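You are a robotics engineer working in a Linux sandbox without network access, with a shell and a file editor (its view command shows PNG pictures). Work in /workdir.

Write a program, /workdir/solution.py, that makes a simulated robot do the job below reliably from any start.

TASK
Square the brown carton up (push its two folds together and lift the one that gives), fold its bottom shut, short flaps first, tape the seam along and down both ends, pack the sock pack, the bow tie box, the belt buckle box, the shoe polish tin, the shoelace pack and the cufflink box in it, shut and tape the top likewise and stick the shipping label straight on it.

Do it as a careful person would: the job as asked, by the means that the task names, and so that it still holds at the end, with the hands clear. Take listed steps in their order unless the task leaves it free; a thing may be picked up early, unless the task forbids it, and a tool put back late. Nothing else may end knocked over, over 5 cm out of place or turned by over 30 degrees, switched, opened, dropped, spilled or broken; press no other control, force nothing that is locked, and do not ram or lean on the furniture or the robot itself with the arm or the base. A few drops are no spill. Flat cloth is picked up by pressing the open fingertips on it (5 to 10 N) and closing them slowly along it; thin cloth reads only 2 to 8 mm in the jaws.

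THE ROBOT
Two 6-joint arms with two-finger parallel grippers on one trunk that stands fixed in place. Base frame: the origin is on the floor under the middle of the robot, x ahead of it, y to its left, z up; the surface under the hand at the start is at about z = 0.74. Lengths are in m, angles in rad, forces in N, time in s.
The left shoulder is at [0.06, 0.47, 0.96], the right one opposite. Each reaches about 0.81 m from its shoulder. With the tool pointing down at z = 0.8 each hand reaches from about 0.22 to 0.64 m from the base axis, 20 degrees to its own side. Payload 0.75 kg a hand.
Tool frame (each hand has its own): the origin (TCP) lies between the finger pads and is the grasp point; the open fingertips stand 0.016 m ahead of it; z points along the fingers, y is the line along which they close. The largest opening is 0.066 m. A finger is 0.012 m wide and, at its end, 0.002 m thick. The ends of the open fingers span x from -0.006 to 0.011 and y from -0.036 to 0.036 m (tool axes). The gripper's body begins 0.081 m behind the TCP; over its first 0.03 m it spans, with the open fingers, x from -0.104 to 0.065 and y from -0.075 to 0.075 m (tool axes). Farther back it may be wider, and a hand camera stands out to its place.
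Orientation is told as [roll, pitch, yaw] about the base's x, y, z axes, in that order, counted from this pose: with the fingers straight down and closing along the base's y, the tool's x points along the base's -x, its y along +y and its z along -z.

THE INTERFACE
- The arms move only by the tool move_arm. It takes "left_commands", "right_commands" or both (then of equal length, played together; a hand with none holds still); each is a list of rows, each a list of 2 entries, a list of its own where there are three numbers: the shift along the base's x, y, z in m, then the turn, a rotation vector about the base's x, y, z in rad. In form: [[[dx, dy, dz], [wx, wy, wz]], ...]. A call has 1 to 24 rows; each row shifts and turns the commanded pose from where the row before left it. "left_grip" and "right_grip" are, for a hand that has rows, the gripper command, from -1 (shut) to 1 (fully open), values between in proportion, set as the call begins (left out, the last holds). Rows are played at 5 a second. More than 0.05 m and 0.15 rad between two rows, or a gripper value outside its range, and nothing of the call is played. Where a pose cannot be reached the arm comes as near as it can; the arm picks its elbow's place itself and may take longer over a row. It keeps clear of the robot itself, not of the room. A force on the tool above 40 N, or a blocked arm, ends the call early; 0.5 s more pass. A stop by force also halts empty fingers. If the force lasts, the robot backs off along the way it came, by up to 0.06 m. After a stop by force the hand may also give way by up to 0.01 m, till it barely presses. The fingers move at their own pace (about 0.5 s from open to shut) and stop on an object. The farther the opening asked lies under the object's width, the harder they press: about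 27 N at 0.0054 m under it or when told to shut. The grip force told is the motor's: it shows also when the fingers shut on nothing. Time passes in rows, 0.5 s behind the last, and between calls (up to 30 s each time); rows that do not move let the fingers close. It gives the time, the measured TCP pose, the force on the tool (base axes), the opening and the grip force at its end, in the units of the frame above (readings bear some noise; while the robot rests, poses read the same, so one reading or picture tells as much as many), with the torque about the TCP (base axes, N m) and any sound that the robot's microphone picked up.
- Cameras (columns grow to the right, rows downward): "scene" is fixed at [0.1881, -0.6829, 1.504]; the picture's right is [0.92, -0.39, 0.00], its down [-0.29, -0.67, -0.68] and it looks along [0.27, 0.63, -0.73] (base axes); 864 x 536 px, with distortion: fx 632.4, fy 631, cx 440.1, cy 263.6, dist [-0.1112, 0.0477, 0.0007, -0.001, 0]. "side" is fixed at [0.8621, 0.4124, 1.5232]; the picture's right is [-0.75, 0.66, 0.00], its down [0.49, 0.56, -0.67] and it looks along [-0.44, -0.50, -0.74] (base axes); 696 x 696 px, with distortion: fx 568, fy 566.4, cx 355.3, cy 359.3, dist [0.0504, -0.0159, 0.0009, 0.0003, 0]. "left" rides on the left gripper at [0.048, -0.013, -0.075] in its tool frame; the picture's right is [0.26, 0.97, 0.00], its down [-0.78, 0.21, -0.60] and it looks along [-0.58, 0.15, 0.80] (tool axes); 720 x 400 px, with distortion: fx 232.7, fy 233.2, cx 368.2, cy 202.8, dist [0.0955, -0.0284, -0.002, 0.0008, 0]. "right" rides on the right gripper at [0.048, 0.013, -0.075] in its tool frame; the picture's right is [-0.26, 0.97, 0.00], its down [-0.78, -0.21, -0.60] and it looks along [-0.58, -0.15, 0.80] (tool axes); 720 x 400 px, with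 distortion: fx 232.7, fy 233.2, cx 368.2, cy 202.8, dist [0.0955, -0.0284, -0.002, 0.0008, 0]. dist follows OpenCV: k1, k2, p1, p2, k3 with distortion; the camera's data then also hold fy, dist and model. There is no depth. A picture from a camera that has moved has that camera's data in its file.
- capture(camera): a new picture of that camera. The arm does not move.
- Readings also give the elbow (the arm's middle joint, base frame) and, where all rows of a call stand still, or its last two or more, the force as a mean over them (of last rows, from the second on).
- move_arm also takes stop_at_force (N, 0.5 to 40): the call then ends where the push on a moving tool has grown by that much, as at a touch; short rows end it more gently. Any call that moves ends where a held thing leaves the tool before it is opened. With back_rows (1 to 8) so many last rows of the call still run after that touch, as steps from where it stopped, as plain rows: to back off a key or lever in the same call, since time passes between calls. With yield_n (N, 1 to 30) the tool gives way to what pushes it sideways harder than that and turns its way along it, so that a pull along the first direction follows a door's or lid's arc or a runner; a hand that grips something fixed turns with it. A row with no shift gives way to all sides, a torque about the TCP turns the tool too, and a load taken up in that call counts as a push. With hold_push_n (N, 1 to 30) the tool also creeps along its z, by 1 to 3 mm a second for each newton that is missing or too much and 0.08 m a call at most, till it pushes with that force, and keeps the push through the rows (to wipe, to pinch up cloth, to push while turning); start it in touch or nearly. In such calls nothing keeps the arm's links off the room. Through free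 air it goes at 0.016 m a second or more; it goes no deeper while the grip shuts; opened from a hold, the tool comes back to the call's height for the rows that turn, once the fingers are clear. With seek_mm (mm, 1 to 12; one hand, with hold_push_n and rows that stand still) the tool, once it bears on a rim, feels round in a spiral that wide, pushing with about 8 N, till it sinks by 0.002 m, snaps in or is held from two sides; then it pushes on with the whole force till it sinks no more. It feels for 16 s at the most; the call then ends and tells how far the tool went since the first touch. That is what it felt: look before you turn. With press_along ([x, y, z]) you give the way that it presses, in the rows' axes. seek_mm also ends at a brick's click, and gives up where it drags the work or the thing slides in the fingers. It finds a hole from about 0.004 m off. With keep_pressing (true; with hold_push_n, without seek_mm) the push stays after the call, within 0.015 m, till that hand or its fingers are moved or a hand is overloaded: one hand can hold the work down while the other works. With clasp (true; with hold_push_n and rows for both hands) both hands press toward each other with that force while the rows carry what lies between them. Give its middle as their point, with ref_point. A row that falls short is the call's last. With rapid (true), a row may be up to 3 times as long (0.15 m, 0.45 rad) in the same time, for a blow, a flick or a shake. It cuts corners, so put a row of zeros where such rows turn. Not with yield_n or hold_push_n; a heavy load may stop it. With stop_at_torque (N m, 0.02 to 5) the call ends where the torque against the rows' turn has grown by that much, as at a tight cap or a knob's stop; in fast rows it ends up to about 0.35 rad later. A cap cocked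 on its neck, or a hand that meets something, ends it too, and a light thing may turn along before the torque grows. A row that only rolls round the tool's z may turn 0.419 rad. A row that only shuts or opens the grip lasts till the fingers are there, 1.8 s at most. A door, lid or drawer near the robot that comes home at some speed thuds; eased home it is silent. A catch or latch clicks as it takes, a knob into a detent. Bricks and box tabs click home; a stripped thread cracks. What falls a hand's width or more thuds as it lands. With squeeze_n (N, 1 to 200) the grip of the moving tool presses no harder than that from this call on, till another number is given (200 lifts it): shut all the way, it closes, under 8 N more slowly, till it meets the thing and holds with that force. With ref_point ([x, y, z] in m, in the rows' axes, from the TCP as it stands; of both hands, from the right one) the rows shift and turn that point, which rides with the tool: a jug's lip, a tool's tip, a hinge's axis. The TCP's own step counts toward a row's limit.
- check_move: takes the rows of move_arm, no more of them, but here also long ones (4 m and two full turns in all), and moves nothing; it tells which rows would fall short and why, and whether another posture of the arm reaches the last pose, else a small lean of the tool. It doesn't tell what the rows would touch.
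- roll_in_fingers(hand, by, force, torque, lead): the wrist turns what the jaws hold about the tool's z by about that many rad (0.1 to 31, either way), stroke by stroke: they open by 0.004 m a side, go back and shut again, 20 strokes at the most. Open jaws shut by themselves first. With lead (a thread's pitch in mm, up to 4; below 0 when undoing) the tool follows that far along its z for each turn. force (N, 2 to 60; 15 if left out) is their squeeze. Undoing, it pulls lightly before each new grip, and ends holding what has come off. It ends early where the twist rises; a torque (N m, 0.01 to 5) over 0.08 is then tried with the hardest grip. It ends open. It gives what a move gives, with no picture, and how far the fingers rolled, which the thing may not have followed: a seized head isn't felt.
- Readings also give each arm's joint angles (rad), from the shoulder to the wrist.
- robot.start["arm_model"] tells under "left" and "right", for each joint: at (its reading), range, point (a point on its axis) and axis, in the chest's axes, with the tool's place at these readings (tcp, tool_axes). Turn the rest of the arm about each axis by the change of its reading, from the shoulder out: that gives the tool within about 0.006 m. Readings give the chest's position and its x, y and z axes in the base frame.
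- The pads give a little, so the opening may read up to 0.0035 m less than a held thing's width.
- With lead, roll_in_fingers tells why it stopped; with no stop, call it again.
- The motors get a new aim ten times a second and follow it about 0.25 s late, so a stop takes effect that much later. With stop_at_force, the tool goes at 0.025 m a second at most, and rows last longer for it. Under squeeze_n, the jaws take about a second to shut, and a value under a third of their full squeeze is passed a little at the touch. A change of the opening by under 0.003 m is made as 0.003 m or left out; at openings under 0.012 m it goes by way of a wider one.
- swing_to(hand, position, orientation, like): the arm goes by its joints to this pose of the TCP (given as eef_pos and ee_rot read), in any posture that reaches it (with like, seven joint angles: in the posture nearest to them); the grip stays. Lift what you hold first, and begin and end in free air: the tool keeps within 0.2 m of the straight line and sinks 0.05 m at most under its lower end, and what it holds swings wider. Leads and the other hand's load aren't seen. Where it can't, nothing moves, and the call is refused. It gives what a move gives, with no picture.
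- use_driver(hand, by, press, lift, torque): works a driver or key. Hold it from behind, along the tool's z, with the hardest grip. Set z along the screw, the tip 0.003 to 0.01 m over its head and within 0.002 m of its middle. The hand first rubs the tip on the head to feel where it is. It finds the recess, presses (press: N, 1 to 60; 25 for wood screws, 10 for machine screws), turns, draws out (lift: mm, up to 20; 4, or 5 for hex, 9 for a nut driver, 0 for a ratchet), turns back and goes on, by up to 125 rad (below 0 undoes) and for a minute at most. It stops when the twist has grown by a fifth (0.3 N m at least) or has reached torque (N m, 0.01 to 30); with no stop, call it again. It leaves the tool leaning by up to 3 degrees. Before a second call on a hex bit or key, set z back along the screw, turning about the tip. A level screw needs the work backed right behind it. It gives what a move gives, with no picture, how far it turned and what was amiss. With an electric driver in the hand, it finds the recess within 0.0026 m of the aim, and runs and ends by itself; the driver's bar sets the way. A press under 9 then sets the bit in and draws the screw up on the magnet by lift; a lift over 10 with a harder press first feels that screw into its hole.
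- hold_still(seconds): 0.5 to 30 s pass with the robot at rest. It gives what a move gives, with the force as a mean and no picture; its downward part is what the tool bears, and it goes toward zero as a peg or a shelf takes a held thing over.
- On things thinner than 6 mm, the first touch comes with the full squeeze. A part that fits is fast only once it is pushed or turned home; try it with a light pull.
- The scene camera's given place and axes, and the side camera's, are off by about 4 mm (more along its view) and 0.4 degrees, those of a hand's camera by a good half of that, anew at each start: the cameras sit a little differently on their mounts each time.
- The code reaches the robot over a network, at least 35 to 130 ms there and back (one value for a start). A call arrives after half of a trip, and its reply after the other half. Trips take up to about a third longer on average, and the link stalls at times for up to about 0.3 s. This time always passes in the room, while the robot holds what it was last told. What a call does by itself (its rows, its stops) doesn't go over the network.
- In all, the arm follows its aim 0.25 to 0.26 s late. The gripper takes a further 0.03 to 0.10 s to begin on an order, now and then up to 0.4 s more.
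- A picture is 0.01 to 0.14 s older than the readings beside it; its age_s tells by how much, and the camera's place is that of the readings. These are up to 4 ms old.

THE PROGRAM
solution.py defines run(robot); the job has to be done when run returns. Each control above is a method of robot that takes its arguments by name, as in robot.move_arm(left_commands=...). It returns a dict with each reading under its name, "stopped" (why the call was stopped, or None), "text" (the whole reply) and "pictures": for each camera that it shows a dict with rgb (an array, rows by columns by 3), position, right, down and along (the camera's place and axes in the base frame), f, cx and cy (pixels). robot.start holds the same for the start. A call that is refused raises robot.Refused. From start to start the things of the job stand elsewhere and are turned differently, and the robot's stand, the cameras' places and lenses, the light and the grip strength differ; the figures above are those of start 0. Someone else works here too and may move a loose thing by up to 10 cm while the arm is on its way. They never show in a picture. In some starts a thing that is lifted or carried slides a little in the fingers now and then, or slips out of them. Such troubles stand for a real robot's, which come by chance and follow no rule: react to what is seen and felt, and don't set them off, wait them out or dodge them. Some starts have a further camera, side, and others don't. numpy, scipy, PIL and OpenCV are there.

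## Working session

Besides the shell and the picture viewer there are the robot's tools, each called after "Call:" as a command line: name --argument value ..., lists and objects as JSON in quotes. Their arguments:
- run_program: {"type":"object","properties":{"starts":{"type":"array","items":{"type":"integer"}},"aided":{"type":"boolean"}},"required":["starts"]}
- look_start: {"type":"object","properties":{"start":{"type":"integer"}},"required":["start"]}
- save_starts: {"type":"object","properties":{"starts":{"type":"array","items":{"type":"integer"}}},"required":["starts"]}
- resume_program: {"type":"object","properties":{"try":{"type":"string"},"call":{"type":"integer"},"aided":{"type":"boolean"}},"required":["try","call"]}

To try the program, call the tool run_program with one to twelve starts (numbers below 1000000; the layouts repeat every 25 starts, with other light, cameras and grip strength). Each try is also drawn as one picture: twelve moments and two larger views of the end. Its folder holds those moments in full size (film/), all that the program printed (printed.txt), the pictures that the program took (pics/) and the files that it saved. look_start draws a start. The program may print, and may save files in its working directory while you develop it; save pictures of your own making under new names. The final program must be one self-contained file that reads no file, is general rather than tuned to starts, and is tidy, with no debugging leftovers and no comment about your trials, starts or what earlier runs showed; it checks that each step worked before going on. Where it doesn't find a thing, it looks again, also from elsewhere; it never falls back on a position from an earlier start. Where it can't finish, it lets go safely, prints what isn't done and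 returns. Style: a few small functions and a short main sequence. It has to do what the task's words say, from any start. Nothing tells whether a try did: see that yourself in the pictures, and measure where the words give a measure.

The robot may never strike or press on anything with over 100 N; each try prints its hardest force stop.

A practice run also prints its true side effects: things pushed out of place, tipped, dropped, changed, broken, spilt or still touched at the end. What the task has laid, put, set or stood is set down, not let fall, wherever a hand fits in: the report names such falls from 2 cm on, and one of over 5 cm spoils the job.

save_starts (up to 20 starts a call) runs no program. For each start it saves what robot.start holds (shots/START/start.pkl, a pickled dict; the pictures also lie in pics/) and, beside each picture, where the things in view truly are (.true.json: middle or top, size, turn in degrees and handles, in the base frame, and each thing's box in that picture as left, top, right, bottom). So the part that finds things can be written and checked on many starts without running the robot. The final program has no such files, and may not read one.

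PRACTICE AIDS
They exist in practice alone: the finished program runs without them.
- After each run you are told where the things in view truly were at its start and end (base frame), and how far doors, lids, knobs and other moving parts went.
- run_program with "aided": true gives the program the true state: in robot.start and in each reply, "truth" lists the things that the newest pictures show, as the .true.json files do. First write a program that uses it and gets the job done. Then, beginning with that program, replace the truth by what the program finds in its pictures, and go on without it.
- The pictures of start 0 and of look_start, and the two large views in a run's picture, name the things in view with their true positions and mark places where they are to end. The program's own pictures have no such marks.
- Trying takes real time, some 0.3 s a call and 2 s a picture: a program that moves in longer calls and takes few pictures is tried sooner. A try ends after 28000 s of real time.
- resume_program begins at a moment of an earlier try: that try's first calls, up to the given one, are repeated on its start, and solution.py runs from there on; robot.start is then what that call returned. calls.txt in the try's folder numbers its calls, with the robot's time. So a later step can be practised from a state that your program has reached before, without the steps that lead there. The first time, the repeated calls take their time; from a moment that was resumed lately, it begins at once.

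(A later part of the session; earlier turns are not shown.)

```bash
cd /workdir && cat src/i_flaps* src/j_tape* src/k_label* && cat mk && cat final.py
```

```text
SECTION='Folding the flaps'
NOTE='The force (N) that a fingertip needs to bend a flap.'
CREASE={'long':5.5,'short':4.0}
def on_flap(box,out,angle,M,face=1):
    """Fingertip pose on the flap of the wall that faces `out`, on its outer or inner face, and the way to push it."""
    tilt=rad(angle); normal=face*(np.sin(tilt)*Z+np.cos(tilt)*out); hinge=out*[SHORT+BOARD,LONG+BOARD,0]/2-Z*0.004*abs(out[1])
    point=hinge+np.interp(angle,[0,90,130],[0.064,0.052,0.045])*(np.cos(tilt)*Z-np.sin(tilt)*out)+normal*BOARD/2
    return box.at(*poke(point,normal,M)),-rz(box.place[2])@normal
def flap_step(box,kind,hand,angle,effort=0):
    """Pose and push of one hand while both bend a pair of flaps."""
    def by_angle(*values): return np.interp(angle,[0,90,160],values)
    if kind=='long': M=attitude(170,-0.7,-0.42) if hand=='left' else attitude(-10,0.55,0.3)
    else: M=attitude(90,0,-by_angle(0.45,0.25,-0.06)) if hand=='left' else attitude(-90,by_angle(0.45,0.1,0),by_angle(0.3,0.25,-0.04))
    pose,way=on_flap(box,-SIDE[hand]*(X if kind=='long' else Y),angle,M); return pose,way*effort*CREASE[kind]
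def fold(job,kind,deepest):
    """Bend a pair of flaps from their rest to an angle or till one jams, a hand on each, and let them spring back."""
    rig=job.rig; box=job.box; pair={'left':2,'right':0} if kind=='long' else {'left':1,'right':3}; n=max(round((deepest-box.flaps[list(pair.values())].min())/10),2); angles={}
    def way(hand,*ends): return [flap_step(box,kind,hand,angle)[0] for angle in np.linspace(*ends)]
    for hand,arm in rig.arms.items():
        rest=min(box.flaps[pair[hand]],deepest-30); angles[hand]=np.r_[rest+np.array([-25 if kind=='long' else -35,-18,-11,-4,4]),np.linspace(rest+12,deepest,n)]
        poses=way(hand,angles[hand][0],deepest,12); travel(rig,arm,[raised(arm,poses[0],0.05)]+poses,job.around(),1 if (hand,kind)==('left','short') else -1)
    job.check_box()
    for k,effort in enumerate([0,0,0,0,0.35,0.7]+[1]*(n-1)):
        steps={hand:flap_step(box,kind,hand,angles[hand][k],effort) for hand in SIDE}
        if not rig.servo(**{hand:[step] for hand,step in steps.items()}): break
        if any((pose[0]-rig.at(rig.arms[hand])[0])@push>0.018*CREASE[kind] for hand,(pose,push) in steps.items()): break
    rig.wait(4); rig.left.relax(); rig.right.relax(); back={}
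    for hand,arm in rig.arms.items():
        reached=angles[hand][k]; box.flaps[pair[hand]]=max(0.58*reached,box.flaps[pair[hand]]); poses=way(hand,reached-12,reached*0.5-7,5); back[hand]=poses+[raised(arm,poses[-1],0.06)]
    rig.go(0.012,**back)
def flap_pinch(box,angle,lift=0):
    """The right hand's pose that pinches the nearer long flap from above."""
    bent=ry(rad(angle)); return box.at(bent@Z*(0.055+lift)-X*(SHORT+BOARD)/2,bent@attitude(-90,0,0.35))
def carry_and_spread(job):
    """Carry the open carton by a flap to where both hands can work on it, bend its long flaps outward, and draw the
    far one sideways as far as the carton is out of square."""
    rig=job.rig; left,right=rig.left,rig.right; box=job.box; there=Carton(BENCH,True,box.sealed); near,far=box.flaps[::2]; shift=BENCH-box.place; shift[2]=wrap(shift[2],np.pi)
    way=[flap_pinch(box,near,0.06),flap_pinch(box,near)]+[up(flap_pinch(Carton(box.place+shift*part,True,box.sealed),near),0.012) for part in np.linspace(0,1,7)]+[flap_pinch(there,near)]
    travel(rig,right,way+[flap_pinch(there,-40)],job.around(),0)
    if job.box_moved(): return
    rig.go(right=way[1]); rig.settle(right)
    if rig.grip(right,-1)>0.0008:
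        rig.go(0.012,right=way[2:]); rig.settle(right); box.place=BENCH.copy()
        def inside(angle,drawn=0):
            (p,M),push=on_flap(box,X,angle,attitude(-90,-0.3,-0.5),-1); return (p+rz(BENCH[2])@Y*SHORT*np.cos(box.corner)*(drawn-0.5),M),push
        travel(rig,left,[raised(left,inside(far+35)[0],0.05)]+[inside(angle)[0] for angle in (far+35,0,-40)],job.around(),-1); rig.go(0.012,left=[inside(far+35)[0],inside(far+15)[0]])
        steps=list(zip([*np.linspace(near,-40,6),-40],[*np.linspace(far,-40,6),-40],[0,2,3.2,3.7,4.1,4.5,4.5],[0,0,0.2,0.5,0.8,1,1.2]))
        rig.servo(left=[(inside(angle,drawn)[0],inside(angle)[1]*force) for _,angle,force,drawn in steps],right=[(flap_pinch(box,angle),-inside(0)[1]*force) for angle,_,force,_ in steps])
        left.relax(); right.relax(); rig.go(left=[inside(angle,1)[0] for angle in (-30,-20,0,15)],right=[flap_pinch(box,angle) for angle in (-32,-25,-21,-21)]); box.flaps[::2]=-18
    rig.grip(right,0); rig.go(left=raised(left,left.pose(),0.05),right=back_off(right.pose(),0.07))
def is_set_up(box): return on_bench(box) and box.flaps[::2].max()<-7
def set_up(job):
    box=job.box; clear(job,[])
    for askew in rad([5,6,7,8]):
        carry_and_spread(job); job.look_at_box(6,20)
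        if is_set_up(box) and abs(box.corner-np.pi/2)<askew: return
    raise Trouble('the carton could not be set up for folding')
def shut_flaps(job):
    """Fold the short flaps, so far that they stay flat, and then the long ones."""
    box=job.box
    for flat in (80,70,55,55):
        if box.flaps[::2].max()<38:
            if not is_set_up(box): set_up(job)
            if box.flaps[1::2].min()<80: fold(job,'short',160); job.look_at_box(6,80)
            if box.flaps[1::2].min()<flat or not on_bench(box,0.03): continue
        else: bring_back(job)
        fold(job,'long',90); job.look_at_box(4,60)
        if box.flaps[::2].min()>38: return
        box.flaps[1::2]=np.minimum(box.flaps[1::2],64)
    raise Trouble('the flaps would not fold shut')
SECTION='Taping'
ROLLER=0.011; END=LONG/2+BOARD; TAIL=0.053; PIVOT=0.33
class Seat:
    """How the gun sits in the right hand: turned about the line of the jaws, and slid along and across its handle.
    Points of the held gun are given from the middle of its roller."""
    def __init__(s,arm,slip=(0,0,0)):
        s.slip=np.array(slip); s.grip=np.array([-0.188+slip[1],0.034,-0.003+slip[2]]); s.M=ry(-rad(37)-slip[0])@DOWN@rz(np.pi); s.arm=arm
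    def hand(s,p,G): return p+G@s.grip,G@s.M
    def in_tool(s,points): return (points-s.grip)@s.M
    def load(s):
        """Tell the arm what it now holds, and how much room that takes as it turns in the jaws."""
        spheres=np.array([[0,0,0,.03],[-.103,.059,0,.06],[-.045,.025,0,.035],[-.24,.034,0,.016],[-.285,.034,0,.016]])
        s.arm.held=np.vstack([np.column_stack([Seat(s.arm,(turn,0,0)).in_tool(spheres[:,:3]),spheres[:,3]]) for turn in (0,PIVOT/2,PIVOT)]); s.arm.lever=s.in_tool(np.zeros(3)); s.arm.load=s.in_tool(np.array([-0.11,0.045,0])),3.0; return s
    def over(s,box,along,height,lean):
        """Hand pose that puts the roller there in the seam's plane, with the handle leant forward by some degrees."""
        return s.hand(*box.at(np.array([0,along,height+BOARD/2]),rx(-rad(lean))@np.column_stack([-Z,-Y,-X])))
def measure_seat(rig):
    """See how the gun hangs, with the left hand's camera looking at it along the seam."""
    views=[rig.shoot('scene'),rig.shoot('left')]; p,M=rig.at(rig.right)
    web=np.vstack([drum(Gun.roller,ROLLER+0.001,0.024),drum([0.04,-0.035,0.029],0.001,0.024)])
    def model(slip):
        seat=Seat(rig.right,slip); placed=[p+seat.in_tool(points-Gun.roller)@M.T for points in (Gun.handle,Gun.roll,web)]; return [(BLUE,placed[:1]),(CARD,placed[1:])]
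    slip,_=match(views,model,[(turn,0,0.004) for turn in np.arange(-0.2,0.6,0.1)],[0.05,0.003,0.003])
    if agreement(views[1:],model(slip))[1]<0.3 or rig.width(rig.right)<0.012: raise Trouble('the tape gun has slipped from the hand')
    return Seat(rig.right,slip).load()
def gun_way(arm,gun,place,heights):
    """Poses that hold the lying gun by its handle, nose up above the table, and the joints for the first of them."""
    p,K=gun.frame(place); p,M=Seat(arm).hand(p+K@gun.roller,K)
    for turn in rad([0,4,-4,7,-7,10,-10,14,-14]):
        way=[(p+Z*height,rz(turn)@rv(-4.5*max(height,0)*K@Y)@M) for height in heights]
        try: return way,posture(arm,way,lambda path:np.abs(path[:,[3,5]]).max()<2.92 and path[:,4].min()>0.16)
        except Unreachable: continue
    raise Unreachable('the tape gun is out of reach')
def take_gun(job):
    rig=job.rig; right=rig.right; gun=job.gun
    for _ in range(4):
        travel(rig,right,gun_way(right,gun,gun.place,(0.06,0,0.08))[1],job.around(),0.6)
        if job.look_for(gun,right)>0.015: continue
        way,q=gun_way(right,gun,gun.place,(0.06,0,0.08)); travel(rig,right,q,job.around())
        gun.home=gun.place if gun.home is None else gun.home; rig.go(0.01,right=way[1]); rig.settle(right)
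        if 0.015<rig.grip(right,-1)<0.026 and Seat(right).load() and rig.go(0.012,right=way[2]) and rig.width(right)>0.015: return
        right.let_go(); rig.grip(right,0.6); rig.go(right=way[0])
    raise Trouble('the tape gun could not be picked up')
def lay_gun(job):
    """Lay the held gun where it was first taken from; tells whether it lies there."""
    rig=job.rig; right=rig.right; gun=job.gun
    way,q=gun_way(right,gun,gun.home,(0.09,0.004,-0.002,0.06)); Seat(right).load(); travel(rig,right,q,job.around(gun))
    if rig.width(right)>0.012: rig.go(0.012,right=way[1]); right.let_go(); rig.go(0.01,right=way[2])
    right.let_go(); rig.grip(right,0.6); rig.go(right=way[3]); gun.place=gun.home; job.look_for(gun,right)
    return norm(gun.place[:2]-gun.home[:2])<0.03 and abs(wrap(gun.place[2]-gun.home[2]))<rad(15)
def put_gun(job):
    """Put the gun back, fetching it again if it has slipped away. The job goes on without it if it cannot be had."""
    try:
        for _ in range(3):
            if not len(job.rig.right.held): take_gun(job)
            if lay_gun(job): return
    except Trouble:
        if len(job.rig.right.held): raise
    print('The tape gun is not back in its place.')
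def hold_pose(box,astride,height=0):
    """The left hand's pose that holds the long flaps down: astride the seam near its end, or beside the tape."""
    point,M=([0,0.08,0],tool([0,-1,-1],X)) if astride else ([0.045,0,0],attitude(170,-0.45,-0.35))
    return box.at(*poke(point+Z*(height+BOARD/2),Z,M))
def hold_down(job,astride):
    """Press the long flaps down with the left hand; tells whether they have come flat."""
    rig=job.rig; left=rig.left; box=job.box; top=0.075 if astride else 0.04; flat=hold_pose(box,astride)
    travel(rig,left,[hold_pose(box,astride,top),flat],job.around(job.gun),1 if astride else -1)
    rig.servo(left=[(hold_pose(box,astride,height),-Z*astride*np.interp(height,[0,0.04,0.055],[13,7,0])) for height in np.arange(top-0.02,0,-0.015)])
    for force in (17,20,23) if astride else (9,):
        rig.servo(left=[(flat,-Z*force,Z)]*2)
        if left.give[2]<0.002: break
    box.flaps[::2]=90; return left.give[2]<0.006
def brace(rig,force):
    """Have the holding hand also push sideways, against the roller."""
    rig.left.push=force+Z*rig.left.push[2]; return rig.go(left=rig.left.pose())
def lift_hold(job): lift_off(job.rig,job.rig.left); job.park(job.rig.left)
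def feel_wall(rig,at,ahead,reach,steps,width):
    """Reach on towards the far end wall, by some steps at the most, until it has pried the jaws to a width; returns the reach."""
    for _ in range(steps):
        if rig.width(rig.right)>=width: break
        reach+=0.004
        if not rig.servo(right=[(at(reach,-TAIL,-8),np.interp(reach+END,[-0.012,0],[0,4])*ahead)]): break
    return reach
def roll_up(rig,at,ahead):
    """Press the roller on the far end wall and roll up it, reaching further while no tape is heard to come off the roll, and
    go on over the first half of the seam. A weak grip has to be pried further for that."""
    right=rig.right; shut=rig.width(right); pry=np.interp(rig.reply['right_grip_force'],[17,20,26],[0.0022,0.0015,0.0005]); brace(rig,-2*ahead); rig.heard=''
    touch=feel_wall(rig,at,ahead,-END-0.02,14,shut+0.00025); reach=feel_wall(rig,at,ahead,touch,3,shut+pry)
    for _ in range(3):
        for height in np.linspace(-TAIL,-0.013,6)[1:]:
            rips=rig.heard.count('rip')
            if not rig.servo(right=[(at(reach,height,-8),4*ahead)]): return False
            spare=shut+pry+0.001-rig.width(right); reach+=0.0015*(rig.heard.count('rip')==rips and spare>0)-0.003*(spare<-0.0005)
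        if rig.heard.count('rip')>1: break
        rig.servo(right=[(at(reach,height,-8),4*ahead) for height in (-0.033,-TAIL)])
    else: return False
    steps=[(np.interp(height,[-0.01,0.007],[reach,touch+0.005]),height,np.interp(height,[0,0.012],[4,0])) for height in (-0.006,0.001,0.009,0.019)]
    if not rig.servo(right=[(at(along,height,-8),force*ahead) for along,height,force in steps]): return False
    right.relax(); rig.steer(right=[at(touch+0.011,0.019,-8)]*2); right.relax()
    return rig.servo(right=[(at(along,ROLLER,np.interp(along,[-0.12,0],[-8,0])),-6*Z,Z) for along in np.r_[touch+0.011,np.linspace(touch+0.011,0.03,9)]])
def roll_off(rig,at):
    """Roll out over the near edge until the roller has sunk beside the end wall; returns where it will meet that wall."""
    right=rig.right; right.bias=np.zeros(6)
    if not rig.servo(right=[(at(END+0.002,ROLLER,63),-3*Z),(at(END+0.012,0.008,63),NO_PUSH)]): return None
    for along in END+np.arange(0.017,0.05,0.007):
        if not rig.steer(right=[at(along,-0.004,63)]): return None
        (p,M),(p_now,M_now)=right.pose(),rig.at(right); right.bias=np.zeros(6)
        if (p_now-p+(M_now-M)@right.lever)[2]<0.007: return along-0.006
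def roll_down(job,at,ahead):
    """Roll along the rest of the seam while the holding hand changes its place, and down the near end wall, where the
    roller sinks as the jaws are pried."""
    rig=job.rig; right=rig.right; lift_hold(job); shut=rig.width(right)
    if not rig.servo(right=[(at(along,ROLLER,np.interp(along,[0.04,0.115],[0,63])),-5*Z,Z) for along in np.linspace(0.045,END-0.008,6)]): return False
    hold_down(job,False); wall=roll_off(rig,at)
    if wall is None: return False
    brace(rig,4*ahead)
    for height in (-0.004,-0.006,*np.linspace(-0.015,-TAIL,6)):
        if not rig.servo(right=[(at(wall,height,63),-6*ahead,ahead)]): return False
        if height-17*(rig.width(right)-shut)<0.001-TAIL: break
    right.relax(); rig.go(0.012,right=raised(right,at(wall+0.029,height,63),0)); return True
def tape_way(seat,box):
    """The hand's poses at the ends and the corners of a strip."""
    return [seat.over(box,*where) for where in ((-END-0.03,-0.02,-8),(-END-0.03,-TAIL,-8),(-END,0.019,-8),(0,ROLLER,0),(END+0.017,0,63),(END+ROLLER,-TAIL,63))]
def can_tape(arm,box):
    """Whether the arm reaches all along a strip, even if the gun turns in the jaws as far as it can."""
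    with contextlib.suppress(Unreachable): return posture(arm,tape_way(Seat(arm,(PIVOT,0,0)),box)) is not None
def lay_tape(job):
    """Roll one strip up the far end wall, along the seam and down the near end wall, and snap it off there."""
    rig=job.rig; right=rig.right; box=job.box; K=rz(box.place[2]); seat=Seat(right)
    def at(*where): return seat.over(box,*where)
    travel(rig,right,[at(-END-0.03,0.03,-8),*tape_way(seat,box)],job.around(job.gun))
< truncated lines 202-208 >
...t.pose(); rig.go(right=(p+K@[-0.085,0.01,0.085],M)); lift_hold(job)
def shows_tape(view,point,across,normal):
    """Whether a spot of a face is redder than the card on both its sides, as tape is even where it gleams."""
    spots=point+np.outer([-0.052,0,0.052],across)
    if not view.sees(spots).all() or unit(view.position-point)@normal<0.15: return False
    patch=np.mgrid[-0.006:0.007:0.002,-0.004:0.005:0.002].reshape(2,-1).T@[across,np.cross(across,normal)]
    red,green,blue=np.log([[view.sample(channel,middle+patch).mean() for middle in spots] for channel in cv2.split(view.rgb+np.float32(2))]); brighter=red[1]-red[::2]
    on_card=(red-blue)[::2]>0.2+np.log(view.grey[0]/view.grey[2]); redder=(brighter-green[1]+green[::2]+np.minimum(brighter,0.1)>0.1)|(brighter-blue[1]+blue[::2]>0.5)
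    return (on_card&redder).all()
def tape_gaps(box,views):
    """At how many points of the seam, and of the end walls below it, no view shows tape."""
    K=rz(box.place[2]); line=[(along,BOARD/2,Z) for along in np.linspace(-0.11,0.11,12)]+[(end*END,-depth,end*Y) for end in (-1,1) for depth in (0.012,0.031,0.046)]
    return sum(not any(shows_tape(view,box.at(np.array([0,along,height]))[0],K@X,K@normal) for view in views) for along,height,normal in line)
def taped(job):
    rig=job.rig; box=job.box; job.look_at_box(2,50); views=[rig.shoot('scene')]
    for arm,along,stands in ((rig.left,END,[(0.17,0,0.17,0)]),(rig.right,-END,[(0.05,-0.19,0.13,0)]),(rig.right,-0.03,SPYING),(rig.left,0.03,SPYING),(rig.right,-END,[(0.08,-0.17,0.19,0)])):
        views+=look(rig,arm,box.at(np.array([0,along,-0.01]))[0],stands,job.around()); job.park(arm)
        if not tape_gaps(box,views): return True
    return False
def tape(job):
    for _ in range(2):
        bring_back(job,lambda box:can_tape(job.rig.right,box))
        if hold_down(job,True) and not job.box_moved():
            take_gun(job)
            if not job.rig.left.in_step: lift_off(job.rig,job.rig.left); hold_down(job,True)
            lay_tape(job); put_gun(job)
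        else: lift_hold(job)
        if taped(job): return
    raise Trouble('the tape does not cover the seam and both ends')
SECTION='The label'
PINCH=0.014; BESIDE=0.042
def label_grasp(label,spin,flip,pitch,back=0,lift=0):
    """A hand's pose at the label's free end, or some way back from it."""
    p,K=label.frame(); M=K@ry(pitch)@rz(spin)@tool(X,flip*Z); return p+K@[PINCH-label.size[0]/2-back,0,label.height+lift]-M@TIP,M
def label_lay(box,spin,flip,slope,back=0):
    """That hand's pose while the label's far end rests in its place beside the seam and the label has that slope."""
    free=(Label.size[0]-PINCH)*0.985; M=rz(-np.pi/2)@ry(rad(31)/np.cos(spin)**0.5)@rz(spin)@tool(X,flip*Z)
    tip=np.array([BESIDE,free*np.cos(rad(slope))-Label.size[0]/2+back,BOARD/2+0.003+free*np.sin(rad(slope))+0.3*back]); return box.at(tip-M@TIP,M)
def label_way(label,grip):
    """On to the label, and back and up with it."""
    return [label_grasp(label,*grip,*step) for step in ((0.04,0),(0.02,0),(0,0),(0.01,0.002),(0.04,0.012),(0.07,0.06),(0.08,0.12))]
def plan_label(job):
    """The arm and the grasp (spin, flip, pitch) that have the most room to take the label and can lay it; the left arm if it can."""
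    stacked=stack(job.around(job.label)); grips=[(spin,flip,pitch) for spin in rad(np.arange(-60,61,15)) for flip in (1,-1) for pitch in rad([18,28,38])]
    for arm in job.rig.arms.values():
        def merit(grip): return min(room_for(arm,pose,stacked,-0.3) for pose in label_way(job.label,grip)[::2])-0.01*abs(grip[0])-0.01*grip[2]
        for grip in sorted(grips,key=merit,reverse=True):
            if merit(grip)<-0.015: break
            with contextlib.suppress(Unreachable):
                posture(arm,label_way(job.label,grip)); posture(arm,[label_lay(job.box,*grip[:2],slope) for slope in (42,7)]); return arm,grip
    raise Trouble('there is no room to take the label')
def take_label(job):
    """Draw the label off its feeder; returns the arm that holds it, and the spin and the flip of the grasp."""
    rig=job.rig; label=job.label; job.park(); job.look_for(label,rig.left,True)
    arm,grip=plan_label(job); way=label_way(label,grip); job.park(rig.other(arm)); travel(rig,arm,way,job.around(),-0.3)
    rig.settle(arm); rig.steer(**{arm.name:way[1:3]}); rig.settle(arm); rig.grip(arm,-1); rig.go(0.01,**{arm.name:way[3:]})
    arm.held=np.array([[0,0,0.05,0.045],[0,-0.02*grip[1],0.09,0.045]]); return arm,grip[:2]
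def dab_pose(box,arm,x,y,height=0):
    return box.at(*poke(np.array([BESIDE+x,y,BOARD/2+height]),Z,attitude(0,0.55,0.15) if arm.name=='right' else attitude(170,-0.45,-0.3)))
def dab(job,arm,x,y):
    """Press the fingertips on the label at a point given from its middle."""
    rig=job.rig; arm.push=NO_PUSH; rig.go(**{arm.name:up(arm.pose(),0.012)}); rig.steer(**{arm.name:[dab_pose(job.box,arm,x,y,0.01)]})
    arm.push=-7*Z; rig.go(**{arm.name:[dab_pose(job.box,arm,x,y)]*3})
def lay_label(job,arm,grip):
    """Lower the label on to the carton from its far end, pin it there with the other hand, let go and dab it down all over."""
    rig=job.rig; other=rig.other(arm); box=job.box
    for _ in range(2):
        way=[label_lay(box,*grip,slope) for slope in (42,32,22,12,7)]; travel(rig,arm,[up(way[0],0.03)]+way,job.around(job.label))
        if not job.box_moved(): break
    rig.settle(arm); rig.steer(**{arm.name:way}); arm.let_go()
    travel(rig,other,[dab_pose(box,other,0,*where) for where in ((-0.045,0.04),(-0.045,0),(0.05,0))],job.around(job.label),-1); dab(job,other,0,-0.045); dab(job,other,0,-0.02)
    off=label_lay(box,*grip,7,0.06); rig.grip(arm,-0.75); arm.relax(); rig.go(0.005,**{arm.name:[off,up(off,0.04)]}); job.park(arm)
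    for y in np.linspace(-0.046,0.046,5):
        for x in (-0.024,0,0.024): dab(job,other,x,y)
    other.relax(); rig.go(**{other.name:up(other.pose(),0.05)})
def label_skew(job):
    """By how many degrees the label on the carton is off the line of the seam, or None if it does not show there."""
    rig=job.rig; job.look_at_box(1,1); box=job.box; views=look(rig,rig.right,box.at(X*BESIDE)[0],SPYING,job.around()); job.park()
    def model(x): return [(LIGHT,[corners((*box.at(np.array([x[0],x[1],BOARD/2]),rz(x[2])),np.r_[Label.size[::-1]/2,0]))])]
    (across,along,skew),share=match(views+[rig.shoot('scene')],model,[(BESIDE,0,0)],[0.005,0.005,0.05])
    return np.degrees(abs(skew)) if share>0.5 and np.hypot(across-BESIDE,along)<0.04 else None
def stick_label(job):
    for _ in range(3):
        if job.label.skew is None: bring_back(job); lay_label(job,*take_label(job)); job.label.skew=label_skew(job)
    if job.label.skew is None: raise Trouble('the label does not show on the carton')
    if job.label.skew>5: raise Trouble(f'the label sits {job.label.skew:.0f} degrees askew')
#!/bin/bash
# mk [STOP] [RUN STEP]: dev build; EXP=file appends an experiment
cd /workdir; R=None; [ -n "$2" ] && R="('$2',$3)"
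{ cat src/*.py; echo "RESUME=$R; STOP=${1:-99}; SNAP='$SNAP'"; cat dev/h.py $EXP; } > solution.py; python3 -m py_compile solution.py
"""Build the tidy, self-contained solution.py from src/."""
import ast,glob,io,re,sys,textwrap,tokenize
WIDTH=118; P=ast._Precedence
class Un(ast._Unparser):
    def visit_Return(s,n):
        if n.value: s.set_precedence(P.TUPLE,n.value)
        super().visit_Return(n)
    def visit_Assign(s,n): s.set_precedence(P.TUPLE,n.value); super().visit_Assign(n)
    def visit_Yield(s,n):
        with s.require_parens(P.YIELD,n): s.write('yield '); s.set_precedence(P.TUPLE,n.value); s.traverse(n.value)
    def visit_BoolOp(s,n):
        op=s.boolops[n.op.__class__.__name__]; prec=s.boolop_precedence[op]
        def each(v): s.set_precedence(P.NOT,v); s.traverse(v)
        with s.require_parens(prec,n): s.interleave(lambda:s.write(f' {op} '),each,n.values)
    def visit_Call(s,n):
        if len(n.args)==1 and not n.keywords and isinstance(n.args[0],ast.GeneratorExp): s.set_precedence(P.ATOM,n.func); s.traverse(n.func); s.traverse(n.args[0])
        else: super().visit_Call(n)
    def visit_Starred(s,n): s.write('*'); s.set_precedence(P.ATOM,n.value); s.traverse(n.value)
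    def visit_Constant(s,n):
        if isinstance(n.value,float) and 'e' in repr(n.value): s.write(repr(n.value).replace('e-0','e-'))
        else: super().visit_Constant(n)
def code(n): return Un().visit(n)
TOKEN=re.compile(r'''f?'(?:[^'\\]|\\.)*'|f?"(?:[^"\\]|\\.)*"|\d+\.?\d*(?:e-?\d+)?j?|\w+|\*\*|//|[=!<>+\-*/|]=|\s+|.''')
RANK={'for':9,',':8,'if':7,'else':7,'or':6,'and':5,'<':4,'>':4,'<=':4,'>=':4,'==':4,'!=':4,'is':4,'|':3.5,'&':3.2,'+':3,'-':3,'*':2,'/':2,'@':2}
def scan(text):
    """Top-level break points (position, rank) and top-level bracket spans."""
    depth=0; breaks=[]; spans=[]; lam=False; target=False
    for m in TOKEN.finditer(text):
        t=m[0]; i=m.start()
        if t in '([{':
            if depth==0: start=i
            depth+=1
        elif t in ')]}':
            depth-=1
            if depth==0: spans.append((start,i))
        elif depth==0:
            if t=='lambda': lam=True
            elif t==':' : lam=False
            elif t=='in': target=False
            elif t==',':
                if not lam and not target and text[i+1:i+2]==' ': breaks.append((i+1,8))
            elif t in RANK and i and text[i-1]==' ' and text[m.end():m.end()+1]==' ':
                breaks.append((i-1,9 if t=='if' and any(r==9 for _,r in breaks) else RANK[t])); target=target or t=='for'
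    return breaks,spans
def inside(text,pad,end=''):
    """Lines for an expression or a list that stands within brackets."""
    if pad+len(text)+len(end)<=WIDTH: return [' '*pad+text+end]
    breaks,spans=scan(text)
    if not breaks: return bracket('',text,end,pad)
    top=max(r for _,r in breaks); cuts=[0]+[i for i,r in breaks if r==top]+[len(text)]; parts=[text[a:b].strip() for a,b in zip(cuts,cuts[1:])]; parts[-1]+=end; out=[]; open_=False
    for part in parts:
        if open_ and len(out[-1])+1+len(part)<=WIDTH and not (top==8 and len(part)>60): out[-1]+=' '+part; continue
        lead=re.match(r'(?:(?:for .*? in|if|else|or|and|is|[-+*/@|&<>=!]+) )?',part)[0]; tail=re.search(r',?$',part)[0]; core=part[len(lead):len(part)-len(tail)]
        if pad+len(part)<=WIDTH: lines=[' '*pad+part]
        elif not lead and scan(core)[0] and max(b-a for a,b in scan(core)[1]+[(0,0)])<len(core)*0.6: lines=inside(core,pad,tail)
        else: lines=bracket(lead,core,tail,pad)
        out+=lines; open_=len(lines)==1
    return out
def bracket(head,text,end,pad):
    """Open up a pair of brackets of the text."""
    spans=[(a,b) for a,b in scan(text)[1] if b-a>1 and pad+len(head)+a<WIDTH and pad+len(text)-b+len(end)<=WIDTH]
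    if not spans: return [' '*pad+head+'(']+inside(text,pad+4)+[' '*pad+')'+end] if scan(text)[0] else [' '*pad+head+text+end]
    a,b=max(spans,key=lambda span:span[1]-span[0]); return [' '*pad+head+text[:a+1]]+inside(text[a+1:b],pad+4)+[' '*pad+text[b:]+end]
def line(head,text,end,pad):
    if pad+len(head+text+end)<=WIDTH: return [' '*pad+head+text+end]
    breaks,spans=scan(text)
    if head and breaks and not head.startswith(('def','with')) and (max(b-a for a,b in spans+[(0,0)])<len(text)*0.7 or max(r for _,r in breaks)>=5): return [' '*pad+head+'(']+inside(text,pad+4)+[' '*pad+')'+end]
    return bracket(head,text,end,pad)
def doc(text,pad):
    paras=[' '.join(p.split()) for p in text.strip().split('\n\n')]
    if len(paras)==1 and pad+len(paras[0])+6<=WIDTH: return [' '*pad+'"""'+paras[0]+'"""']
    paras[0]='"""'+paras[0]; out=[]
    for p in paras: out+=textwrap.wrap(p,WIDTH,initial_indent=' '*pad,subsequent_indent=' '*pad)+['']
    return out[:-1]+[' '*pad+'"""']
def block(body,pad):
    out=[]; gap=2 if pad==0 else 1; after_def=False
    def blank(n):
        while out and out[-1]=='': out.pop()
        if out: out.extend(['']*n)
    for k,n in enumerate(body):
        is_def=isinstance(n,(ast.FunctionDef,ast.ClassDef)); name=isinstance(n,ast.Assign) and getattr(n.targets[0],'id','')
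        if is_def or after_def: blank(gap)
        after_def=is_def
        if name=='SECTION': blank(2); out+=[f'# --- {n.value.value} '.ljust(WIDTH,'-'),'']
        elif name=='NOTE': blank(2 if isinstance(body[k-1],(ast.FunctionDef,ast.ClassDef)) else 1); out+=textwrap.wrap(n.value.value,WIDTH,initial_indent='# ',subsequent_indent='# ')
        elif isinstance(n,ast.Expr) and isinstance(n.value,ast.Constant): out+=doc(n.value.value,pad)+['']*(pad==0)
        elif isinstance(n,ast.FunctionDef):
            text=code(n).split('\n')[0]; out+=line('def ',text[4:-1],':',pad)+block(n.body,pad+4)
        elif isinstance(n,ast.ClassDef):
            inner=block(n.body,pad+4); out+=[code(n).split('\n')[0]]
            if ast.get_docstring(n) and len(n.body)>1 and not isinstance(n.body[1],ast.FunctionDef): d=len(doc(ast.get_docstring(n),pad+4)); inner.insert(d,'')
            out+=inner
        elif isinstance(n,(ast.If,ast.While,ast.For,ast.With)):
            word=None
            while True:
                text=code(n).split('\n')[0][:-1]; head=re.match(r'if |while |with |for .*? in ',text)[0]; out+=line(word or head,text[len(head):],':',pad)+block(n.body,pad+4); rest=getattr(n,'orelse',[])
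                if isinstance(n,ast.If) and len(rest)==1 and isinstance(rest[0],ast.If): n=rest[0]; word='elif '; continue
                if rest: out+=[' '*pad+'else:']+block(rest,pad+4)
                break
        elif isinstance(n,ast.Try):
            out+=[' '*pad+'try:']+block(n.body,pad+4); assert not n.orelse and not n.finalbody
            for h in n.handlers: out+=[' '*pad+code(h).strip().split('\n')[0]]+block(h.body,pad+4)
        else:
            text=code(n); head=re.match(r'return |raise |yield ',text); head=head[0] if head else ''
            if isinstance(n,(ast.Assign,ast.AugAssign)): head=text[:len(text)-len(code(ast.Return(n.value))[7:])]
            if isinstance(n,ast.Import) and pad==0 and n.names[0].name=='cv2': blank(1)
            out+=line(head,text[len(head):],'',pad)
    return out
tree=ast.parse(''.join(open(f).read() for f in sorted(glob.glob('/workdir/src/*.py'))))
for cls in [n for n in tree.body if isinstance(n,ast.ClassDef)]:
    for n in ast.walk(cls):
        if isinstance(n,ast.Name) and n.id=='s': n.id='self'
        if isinstance(n,ast.arg) and n.arg=='s': n.arg='self'
text='\n'.join(block(tree.body,0))+'\n'
def plain(t):
    t.body=[n for n in t.body if not (isinstance(n,ast.Assign) and getattr(n.targets[0],'id','') in ('SECTION','NOTE'))]
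    for n in ast.walk(t):
        if isinstance(n,ast.Expr) and isinstance(n.value,ast.Constant): n.value.value=' '.join(n.value.value.split())
    return ast.dump(t)
assert plain(ast.parse(text))==plain(tree)
open(sys.argv[1] if sys.argv[1:] else '/workdir/solution.py','w').write(text); L=text.split('\n'); print(len(L),'lines, longest',max(map(len,L)),'over',sum(len(l)>WIDTH for l in L))
```

```bash
cd /workdir && cat dev/lib.py && cat dev/h2.py && ls dev && cat sm && cat rows && cat sub.py
```

```text
import glob,os,json,pickle,sys
os.makedirs('/tmp/off',exist_ok=True); os.chdir('/tmp/off')
for f in sorted(glob.glob('/workdir/src/*.py')): exec(compile(open(f).read(),f,'exec'))
RESUME=None; SNAP=''; exec(open('/workdir/dev/h.py').read()); os.chdir('/workdir')
class Start:
    class Refused(Exception): pass
    def __init__(s,k): s.start=pickle.load(open(f'/workdir/shots/{k}/start.pkl','rb'))
def truth0(k):
    T={}
    for f in glob.glob(f'/workdir/shots/{k}/pics/*.true.json'):
        for t in json.load(open(f))['things']: T[t['name']]=t
    return T
def shots(run):
    """[(call,name,reply,picture,truth)] of a run"""
    d=sorted(glob.glob(f'/workdir/runs/{run}*'))[-1]; out=[]; f=open(d+'/shots.pkl','rb'); pics={}
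    for p in sorted(glob.glob(d+'/pics/*.png')): pics.setdefault(p.split('_')[-1][:-4],[]).append(p)
    while True:
        try: out.append(pickle.load(f))
        except EOFError: break
    cache=d+'/sums.pkl'
    if os.path.exists(cache): sums=pickle.load(open(cache,'rb'))
    else:
        sums={(n,int(cv2.imread(p)[::7,::7].sum())):p for n in pics for p in pics[n]}; pickle.dump(sums,open(cache,'wb'))
    for s in out: s[3]['file']=sums.get((s[1],s[4]))
    out=[s for s in out if s[3]['file']]
    return out
def view_of(rig,s):
    rig.reply=s[2]; rgb=cv2.imread(s[3]['file'])[:,:,::-1].copy(); assert int(rgb[::7,::7].sum())==s[4],s[3]['file']; v=View(rig,s[1],dict(s[3],rgb=rgb)); v.rgb=rgb; v.call=s[0]; return v
def sketch(v,hulls,im=None,col=(0,255,0)):
    im=(255*(v.rgb[:,:,::-1]/255.)**0.8).astype(np.uint8).copy() if im is None else im
    for P in hulls:
        if ((P-v.position)@v.axes[:,2]).min()>0.01: cv2.polylines(im,[cv2.convexHull((np.clip(v.project(P),-2000,2000)*16).astype(np.int32))],True,col,1,cv2.LINE_AA,4)
    return im
def montage(ims,cols,w=480,name='m'):
    h=int(w*ims[0].shape[0]/ims[0].shape[1]); ims=[cv2.resize(i if i.ndim==3 else cv2.cvtColor(i,cv2.COLOR_GRAY2BGR),(w,h),interpolation=cv2.INTER_AREA) for i in ims]
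    while len(ims)%cols: ims.append(ims[0]*0)
    cv2.imwrite(f'/workdir/v/{name}.png',np.vstack([np.hstack(ims[i:i+cols]) for i in range(0,len(ims),cols)]))
def plan_view(job,extra=(),res=0.0016):
    im=np.full((int(0.56/res),int(1.4/res),3),255,np.uint8); px=lambda P:np.column_stack([(0.7-P[:,1])/res,(0.74-P[:,0])/res]).astype(np.int32)
    for b in job.clutter: g=int(230-(b[0][2]+b[2][2]-TABLE)*2000); cv2.fillConvexPoly(im,cv2.convexHull(px(corners(b))),(g,g,g))
    for b in job.around()[len(job.clutter):]: cv2.polylines(im,[cv2.convexHull(px(corners(b)))],True,(0,0,255),1)
    for b in extra: cv2.polylines(im,[cv2.convexHull(px(corners(b)))],True,(255,0,0),1)
    cv2.polylines(im,[px(np.array([[job.edge,-1,0],[job.edge,1,0]]))],False,(0,160,0),1); return im
def pics_of(run):
    """shots-like entries rebuilt from the pics folder of a run of the final build"""
    d=sorted(glob.glob(f'/workdir/runs/{run}*'))[-1]; st=Start(0).start; mount={}
    for h in SIDE:
        c=st['pictures'][h]; p,M=told_pose(st,h); mount[h]=(np.array(c['position'])-p)@M,M.T@tool(c['along'],np.array(c['down']))
    out=[]
    for f in sorted(glob.glob(d+'/pics/*.png'),key=lambda f:int(os.path.basename(f).split('_')[0])):
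        n,name=os.path.basename(f)[:-4].split('_'); c=json.load(open(f[:-4]+'.json')); c['file']=f; r={}
        if name in SIDE:
            M=tool(c['along'],np.array(c['down']))@mount[name][1].T; p=np.array(c['position'])-M@mount[name][0]
            r={name+'_eef_pos':p,name+'_ee_rot':Rotation.from_matrix(M@DOWN.T).as_euler('xyz'),name+'_joint angles':np.insert(inverse(name,p,M,WRISTS[0]),2,0)}
        if name!='side': out.append((int(n),name,r,c,None,[]))
    return out
def pic_view(rig,s):
    rig.reply=s[2]; rgb=cv2.imread(s[3]['file'])[:,:,::-1].copy(); v=View(rig,s[1],dict(s[3],rgb=rgb)); v.call=s[0]; return v
def job_from_pics(run):
    S=pics_of(run); job=Job(Start(0)); rig=job.rig; sc=[k for k,s in enumerate(S) if s[1]=='scene']
    first=[k for k in sc if S[k][0]>3][0]; last=sc[sc.index(first)+1]
    box=find_flat([pic_view(rig,s) for s in S[:first+1]]); calibrate(rig,box,[pic_view(rig,s) for s in S[first+1:last+1]]); job.box=box; return job,S
def thing_error(s):
    t=TRUTH.get({'tape gun':'blue tape gun','label':'shipping label'}.get(s.name,s.name))
    if not t or s.place is None: return ''
    p,K=s.frame(); yaw=t['yaw']
    if s.name=='tape gun': p=p+K@[-0.041,-0.008,0]; period=360
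    elif s.name=='label': yaw+=90; period=180
    else: period=1e-3 if s.round else 90 if s.size[0]<0.06 else 180
    return f"ERR {np.round((p-t['centre'])[:2]*1000).astype(int)} {wrap(deg(s.place[2])-yaw,period):.0f}"
watch('match',lambda out,t,*a:SHARE.__setitem__(0,out[1]))
watch('find',lambda out,t,s,views,*a:log('##',COUNT[0],s.name,out,f'{SHARE[0]:.2f} {t:.1f}s',s.place,thing_error(s)),Thing)
watch('measure_seat',lambda out,t,*a:log('##',COUNT[0],'seat',out.slip,f'{SHARE[0]:.2f}'))
_withdraw=withdraw
def withdraw(job):
    if sys.exc_info()[1]: log('## TROUBLE',COUNT[0],repr(sys.exc_info()[1]),'>'.join(f.name for f in traceback.extract_tb(sys.exc_info()[2])))
    _withdraw(job)
for _n in ('tape_gaps','label_skew','is_packed','put_aside','free_up','pass_over','slide','set_down','take','roll_up','roll_down','fold','hold_down','gives','lift_fold','feel_wall'): watch(_n,lambda out,t,*a,_n=_n:log('##',COUNT[0],_n,out,*[x.name for x in a if isinstance(x,Good)],f'{t:.0f}s'))
watch('box_moved',lambda out,t,*a:log('##',COUNT[0],'moved',out),Job)
a1.py
a10.py
a11.py
a12.py
a13.py
a14.py
a15.py
a16.py
a17.py
a18.py
a19.py
a2.py
a20.py
a3.py
a4.py
a5.py
a6.py
a7.py
a8.py
a9.py
arm.py
aside.py
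base.py
bench.py
box.py
cam.py
cl.py
clr.py
dry.py
dry2.py
dry3.py
dry4.py
dry5.py
e1.py
e10.py
e11.py
e12.py
e13.py
e14.py
e15.py
e16.py
e17.py
e18.py
e2.py
e3.py
e4.py
e5.py
e6.py
e7.py
e8.py
e9.py
ends.py
f1.py
f2.py
f3.py
f4.py
f5.py
f6.py
f7.py
faces.py
fake.py
film.py
fl.py
flip.py
folds.py
g1.py
g2.py
g3.py
g4.py
g5.py
g6.py
g7.py
goods.py
gun.py
gun_old.py
guns.pkl
h.py
h2.py
kin.py
label.py
lg
lib.py
look.py
ls
mem.py
mk.sh
mont.py
near.py
o.py
pl0.py
plan.py
pm.py
pv.py
see.py
t.py
tails.py
tapes.py
tp.py
tr.py
tv.py
vis.py
wall.py
why.py
x1.py
x2.py
x3.py
#!/bin/bash
# sm RUN: terse summary per try
cd /workdir; for d in runs/$1*; do echo "== $d G=$(python3 - <<P
import pickle
f=open('$d/shots.pkl','rb'); g=0
try:
    while 1: r=pickle.load(f)[2]; g=max(g,r['right_grip_force'])
except EOFError: print(g)
P
)"; python3 - $d/log.txt <<'P'
import sys,re
out=[]
for l in open(sys.argv[1]):
    l=l.rstrip()
    if m:=re.match(r'## STEP (\d+).* at call (\d+)',l): out.append(f'[{m[1]}@{m[2]}]')
    elif m:=re.match(r'## TROUBLE (\d+) \w+\((.*)\) (.*)',l): out.append(f'\n  T{m[1]} {m[2][:60]} {">".join(x for x in m[3].split(">") if x not in ("do","g","run"))[-50:]}\n ')
    elif m:=re.match(r'## (\d+) (gives|fold|roll_up|roll_down|hold_down|set_down|is_packed) False',l): out.append(f'{m[2]}!{m[1]}')
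    elif m:=re.match(r'## (\d+) (moved|pass_over|free_up|slide|put_aside) True',l): out.append(m[2][:2].upper())
    elif m:=re.match(r'## (\d+) (tape_gaps) (\d+)',l): out.append('g'+m[3])
    elif m:=re.match(r'## (\d+) label_skew (\S{1,4})',l): out.append('skew'+m[2])
    elif m:=re.match(r'## (\d+) seat \[ ?(\S{4})',l): out.append('seat'+m[2])
    elif m:=re.match(r'## (\d+) (.*) False \d\.\d\d',l): out.append(f'lost:{m[2][:5]}{m[1]}')
    elif m:=re.match(r'\s+!! (\d+) (.*)',l):
        for k,n in (('40 N','F40'),('blocked','blk'),('left the tool','slip'),('robot.s body','body'),('out of reach','oor'),('thud','thud'),('leant','leant'),('snap','snap')):
            if re.search(k,m[2]): out.append(n+(m[1] if n!='snap' else '')); break
    elif 'refused' in l: out.append('ref')
s=' '+' '.join(out); s=re.sub(r'( ref)+',' ref',s); print(s[:1100])
P
done
#!/bin/bash
# rows RUN A B [q]: log rows
cd /workdir; awk -v a=$2 -v b=$3 '{n=($1=="##"||$1=="!!"||$1=="#t")?$2:$1; if(n+0>0)c=n+0} c>=a&&c<=b' $(ls -d runs/$1*|tail -1)/log.txt | { [ -z "$4" ] && sed 's/ q \[[^]]*\]//' || cat; } | tr -s ' ' | sed 's/\[ /[/g;s/ \]/]/g;s/0\.\([0-9]\)/.\1/g;s/push \[-\?0\. -\?0\. -\?0\.\] //;s/ rot \[[^]]*\]//' | cut -c1-${W:-150}
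def sub(f,a,b,n=1):
    import glob
    f=glob.glob('/workdir/src/'+f+'*.py')[0] if len(f)==1 else '/workdir/'+f
    s=open(f).read(); assert s.count(a)>=1 and (n==0 or s.count(a)==n),(f,s.count(a),a); open(f,'w').write(s.replace(a,b))
def cut(k,a,b,new):
    import glob
    f=glob.glob(f'/workdir/src/{k}*.py')[0] if len(k)==1 else '/workdir/'+k; t=open(f).read(); i=t.index(a); j=t.index(b,i) if b else len(t); open(f,'w').write(t[:i]+new+t[j:])
```

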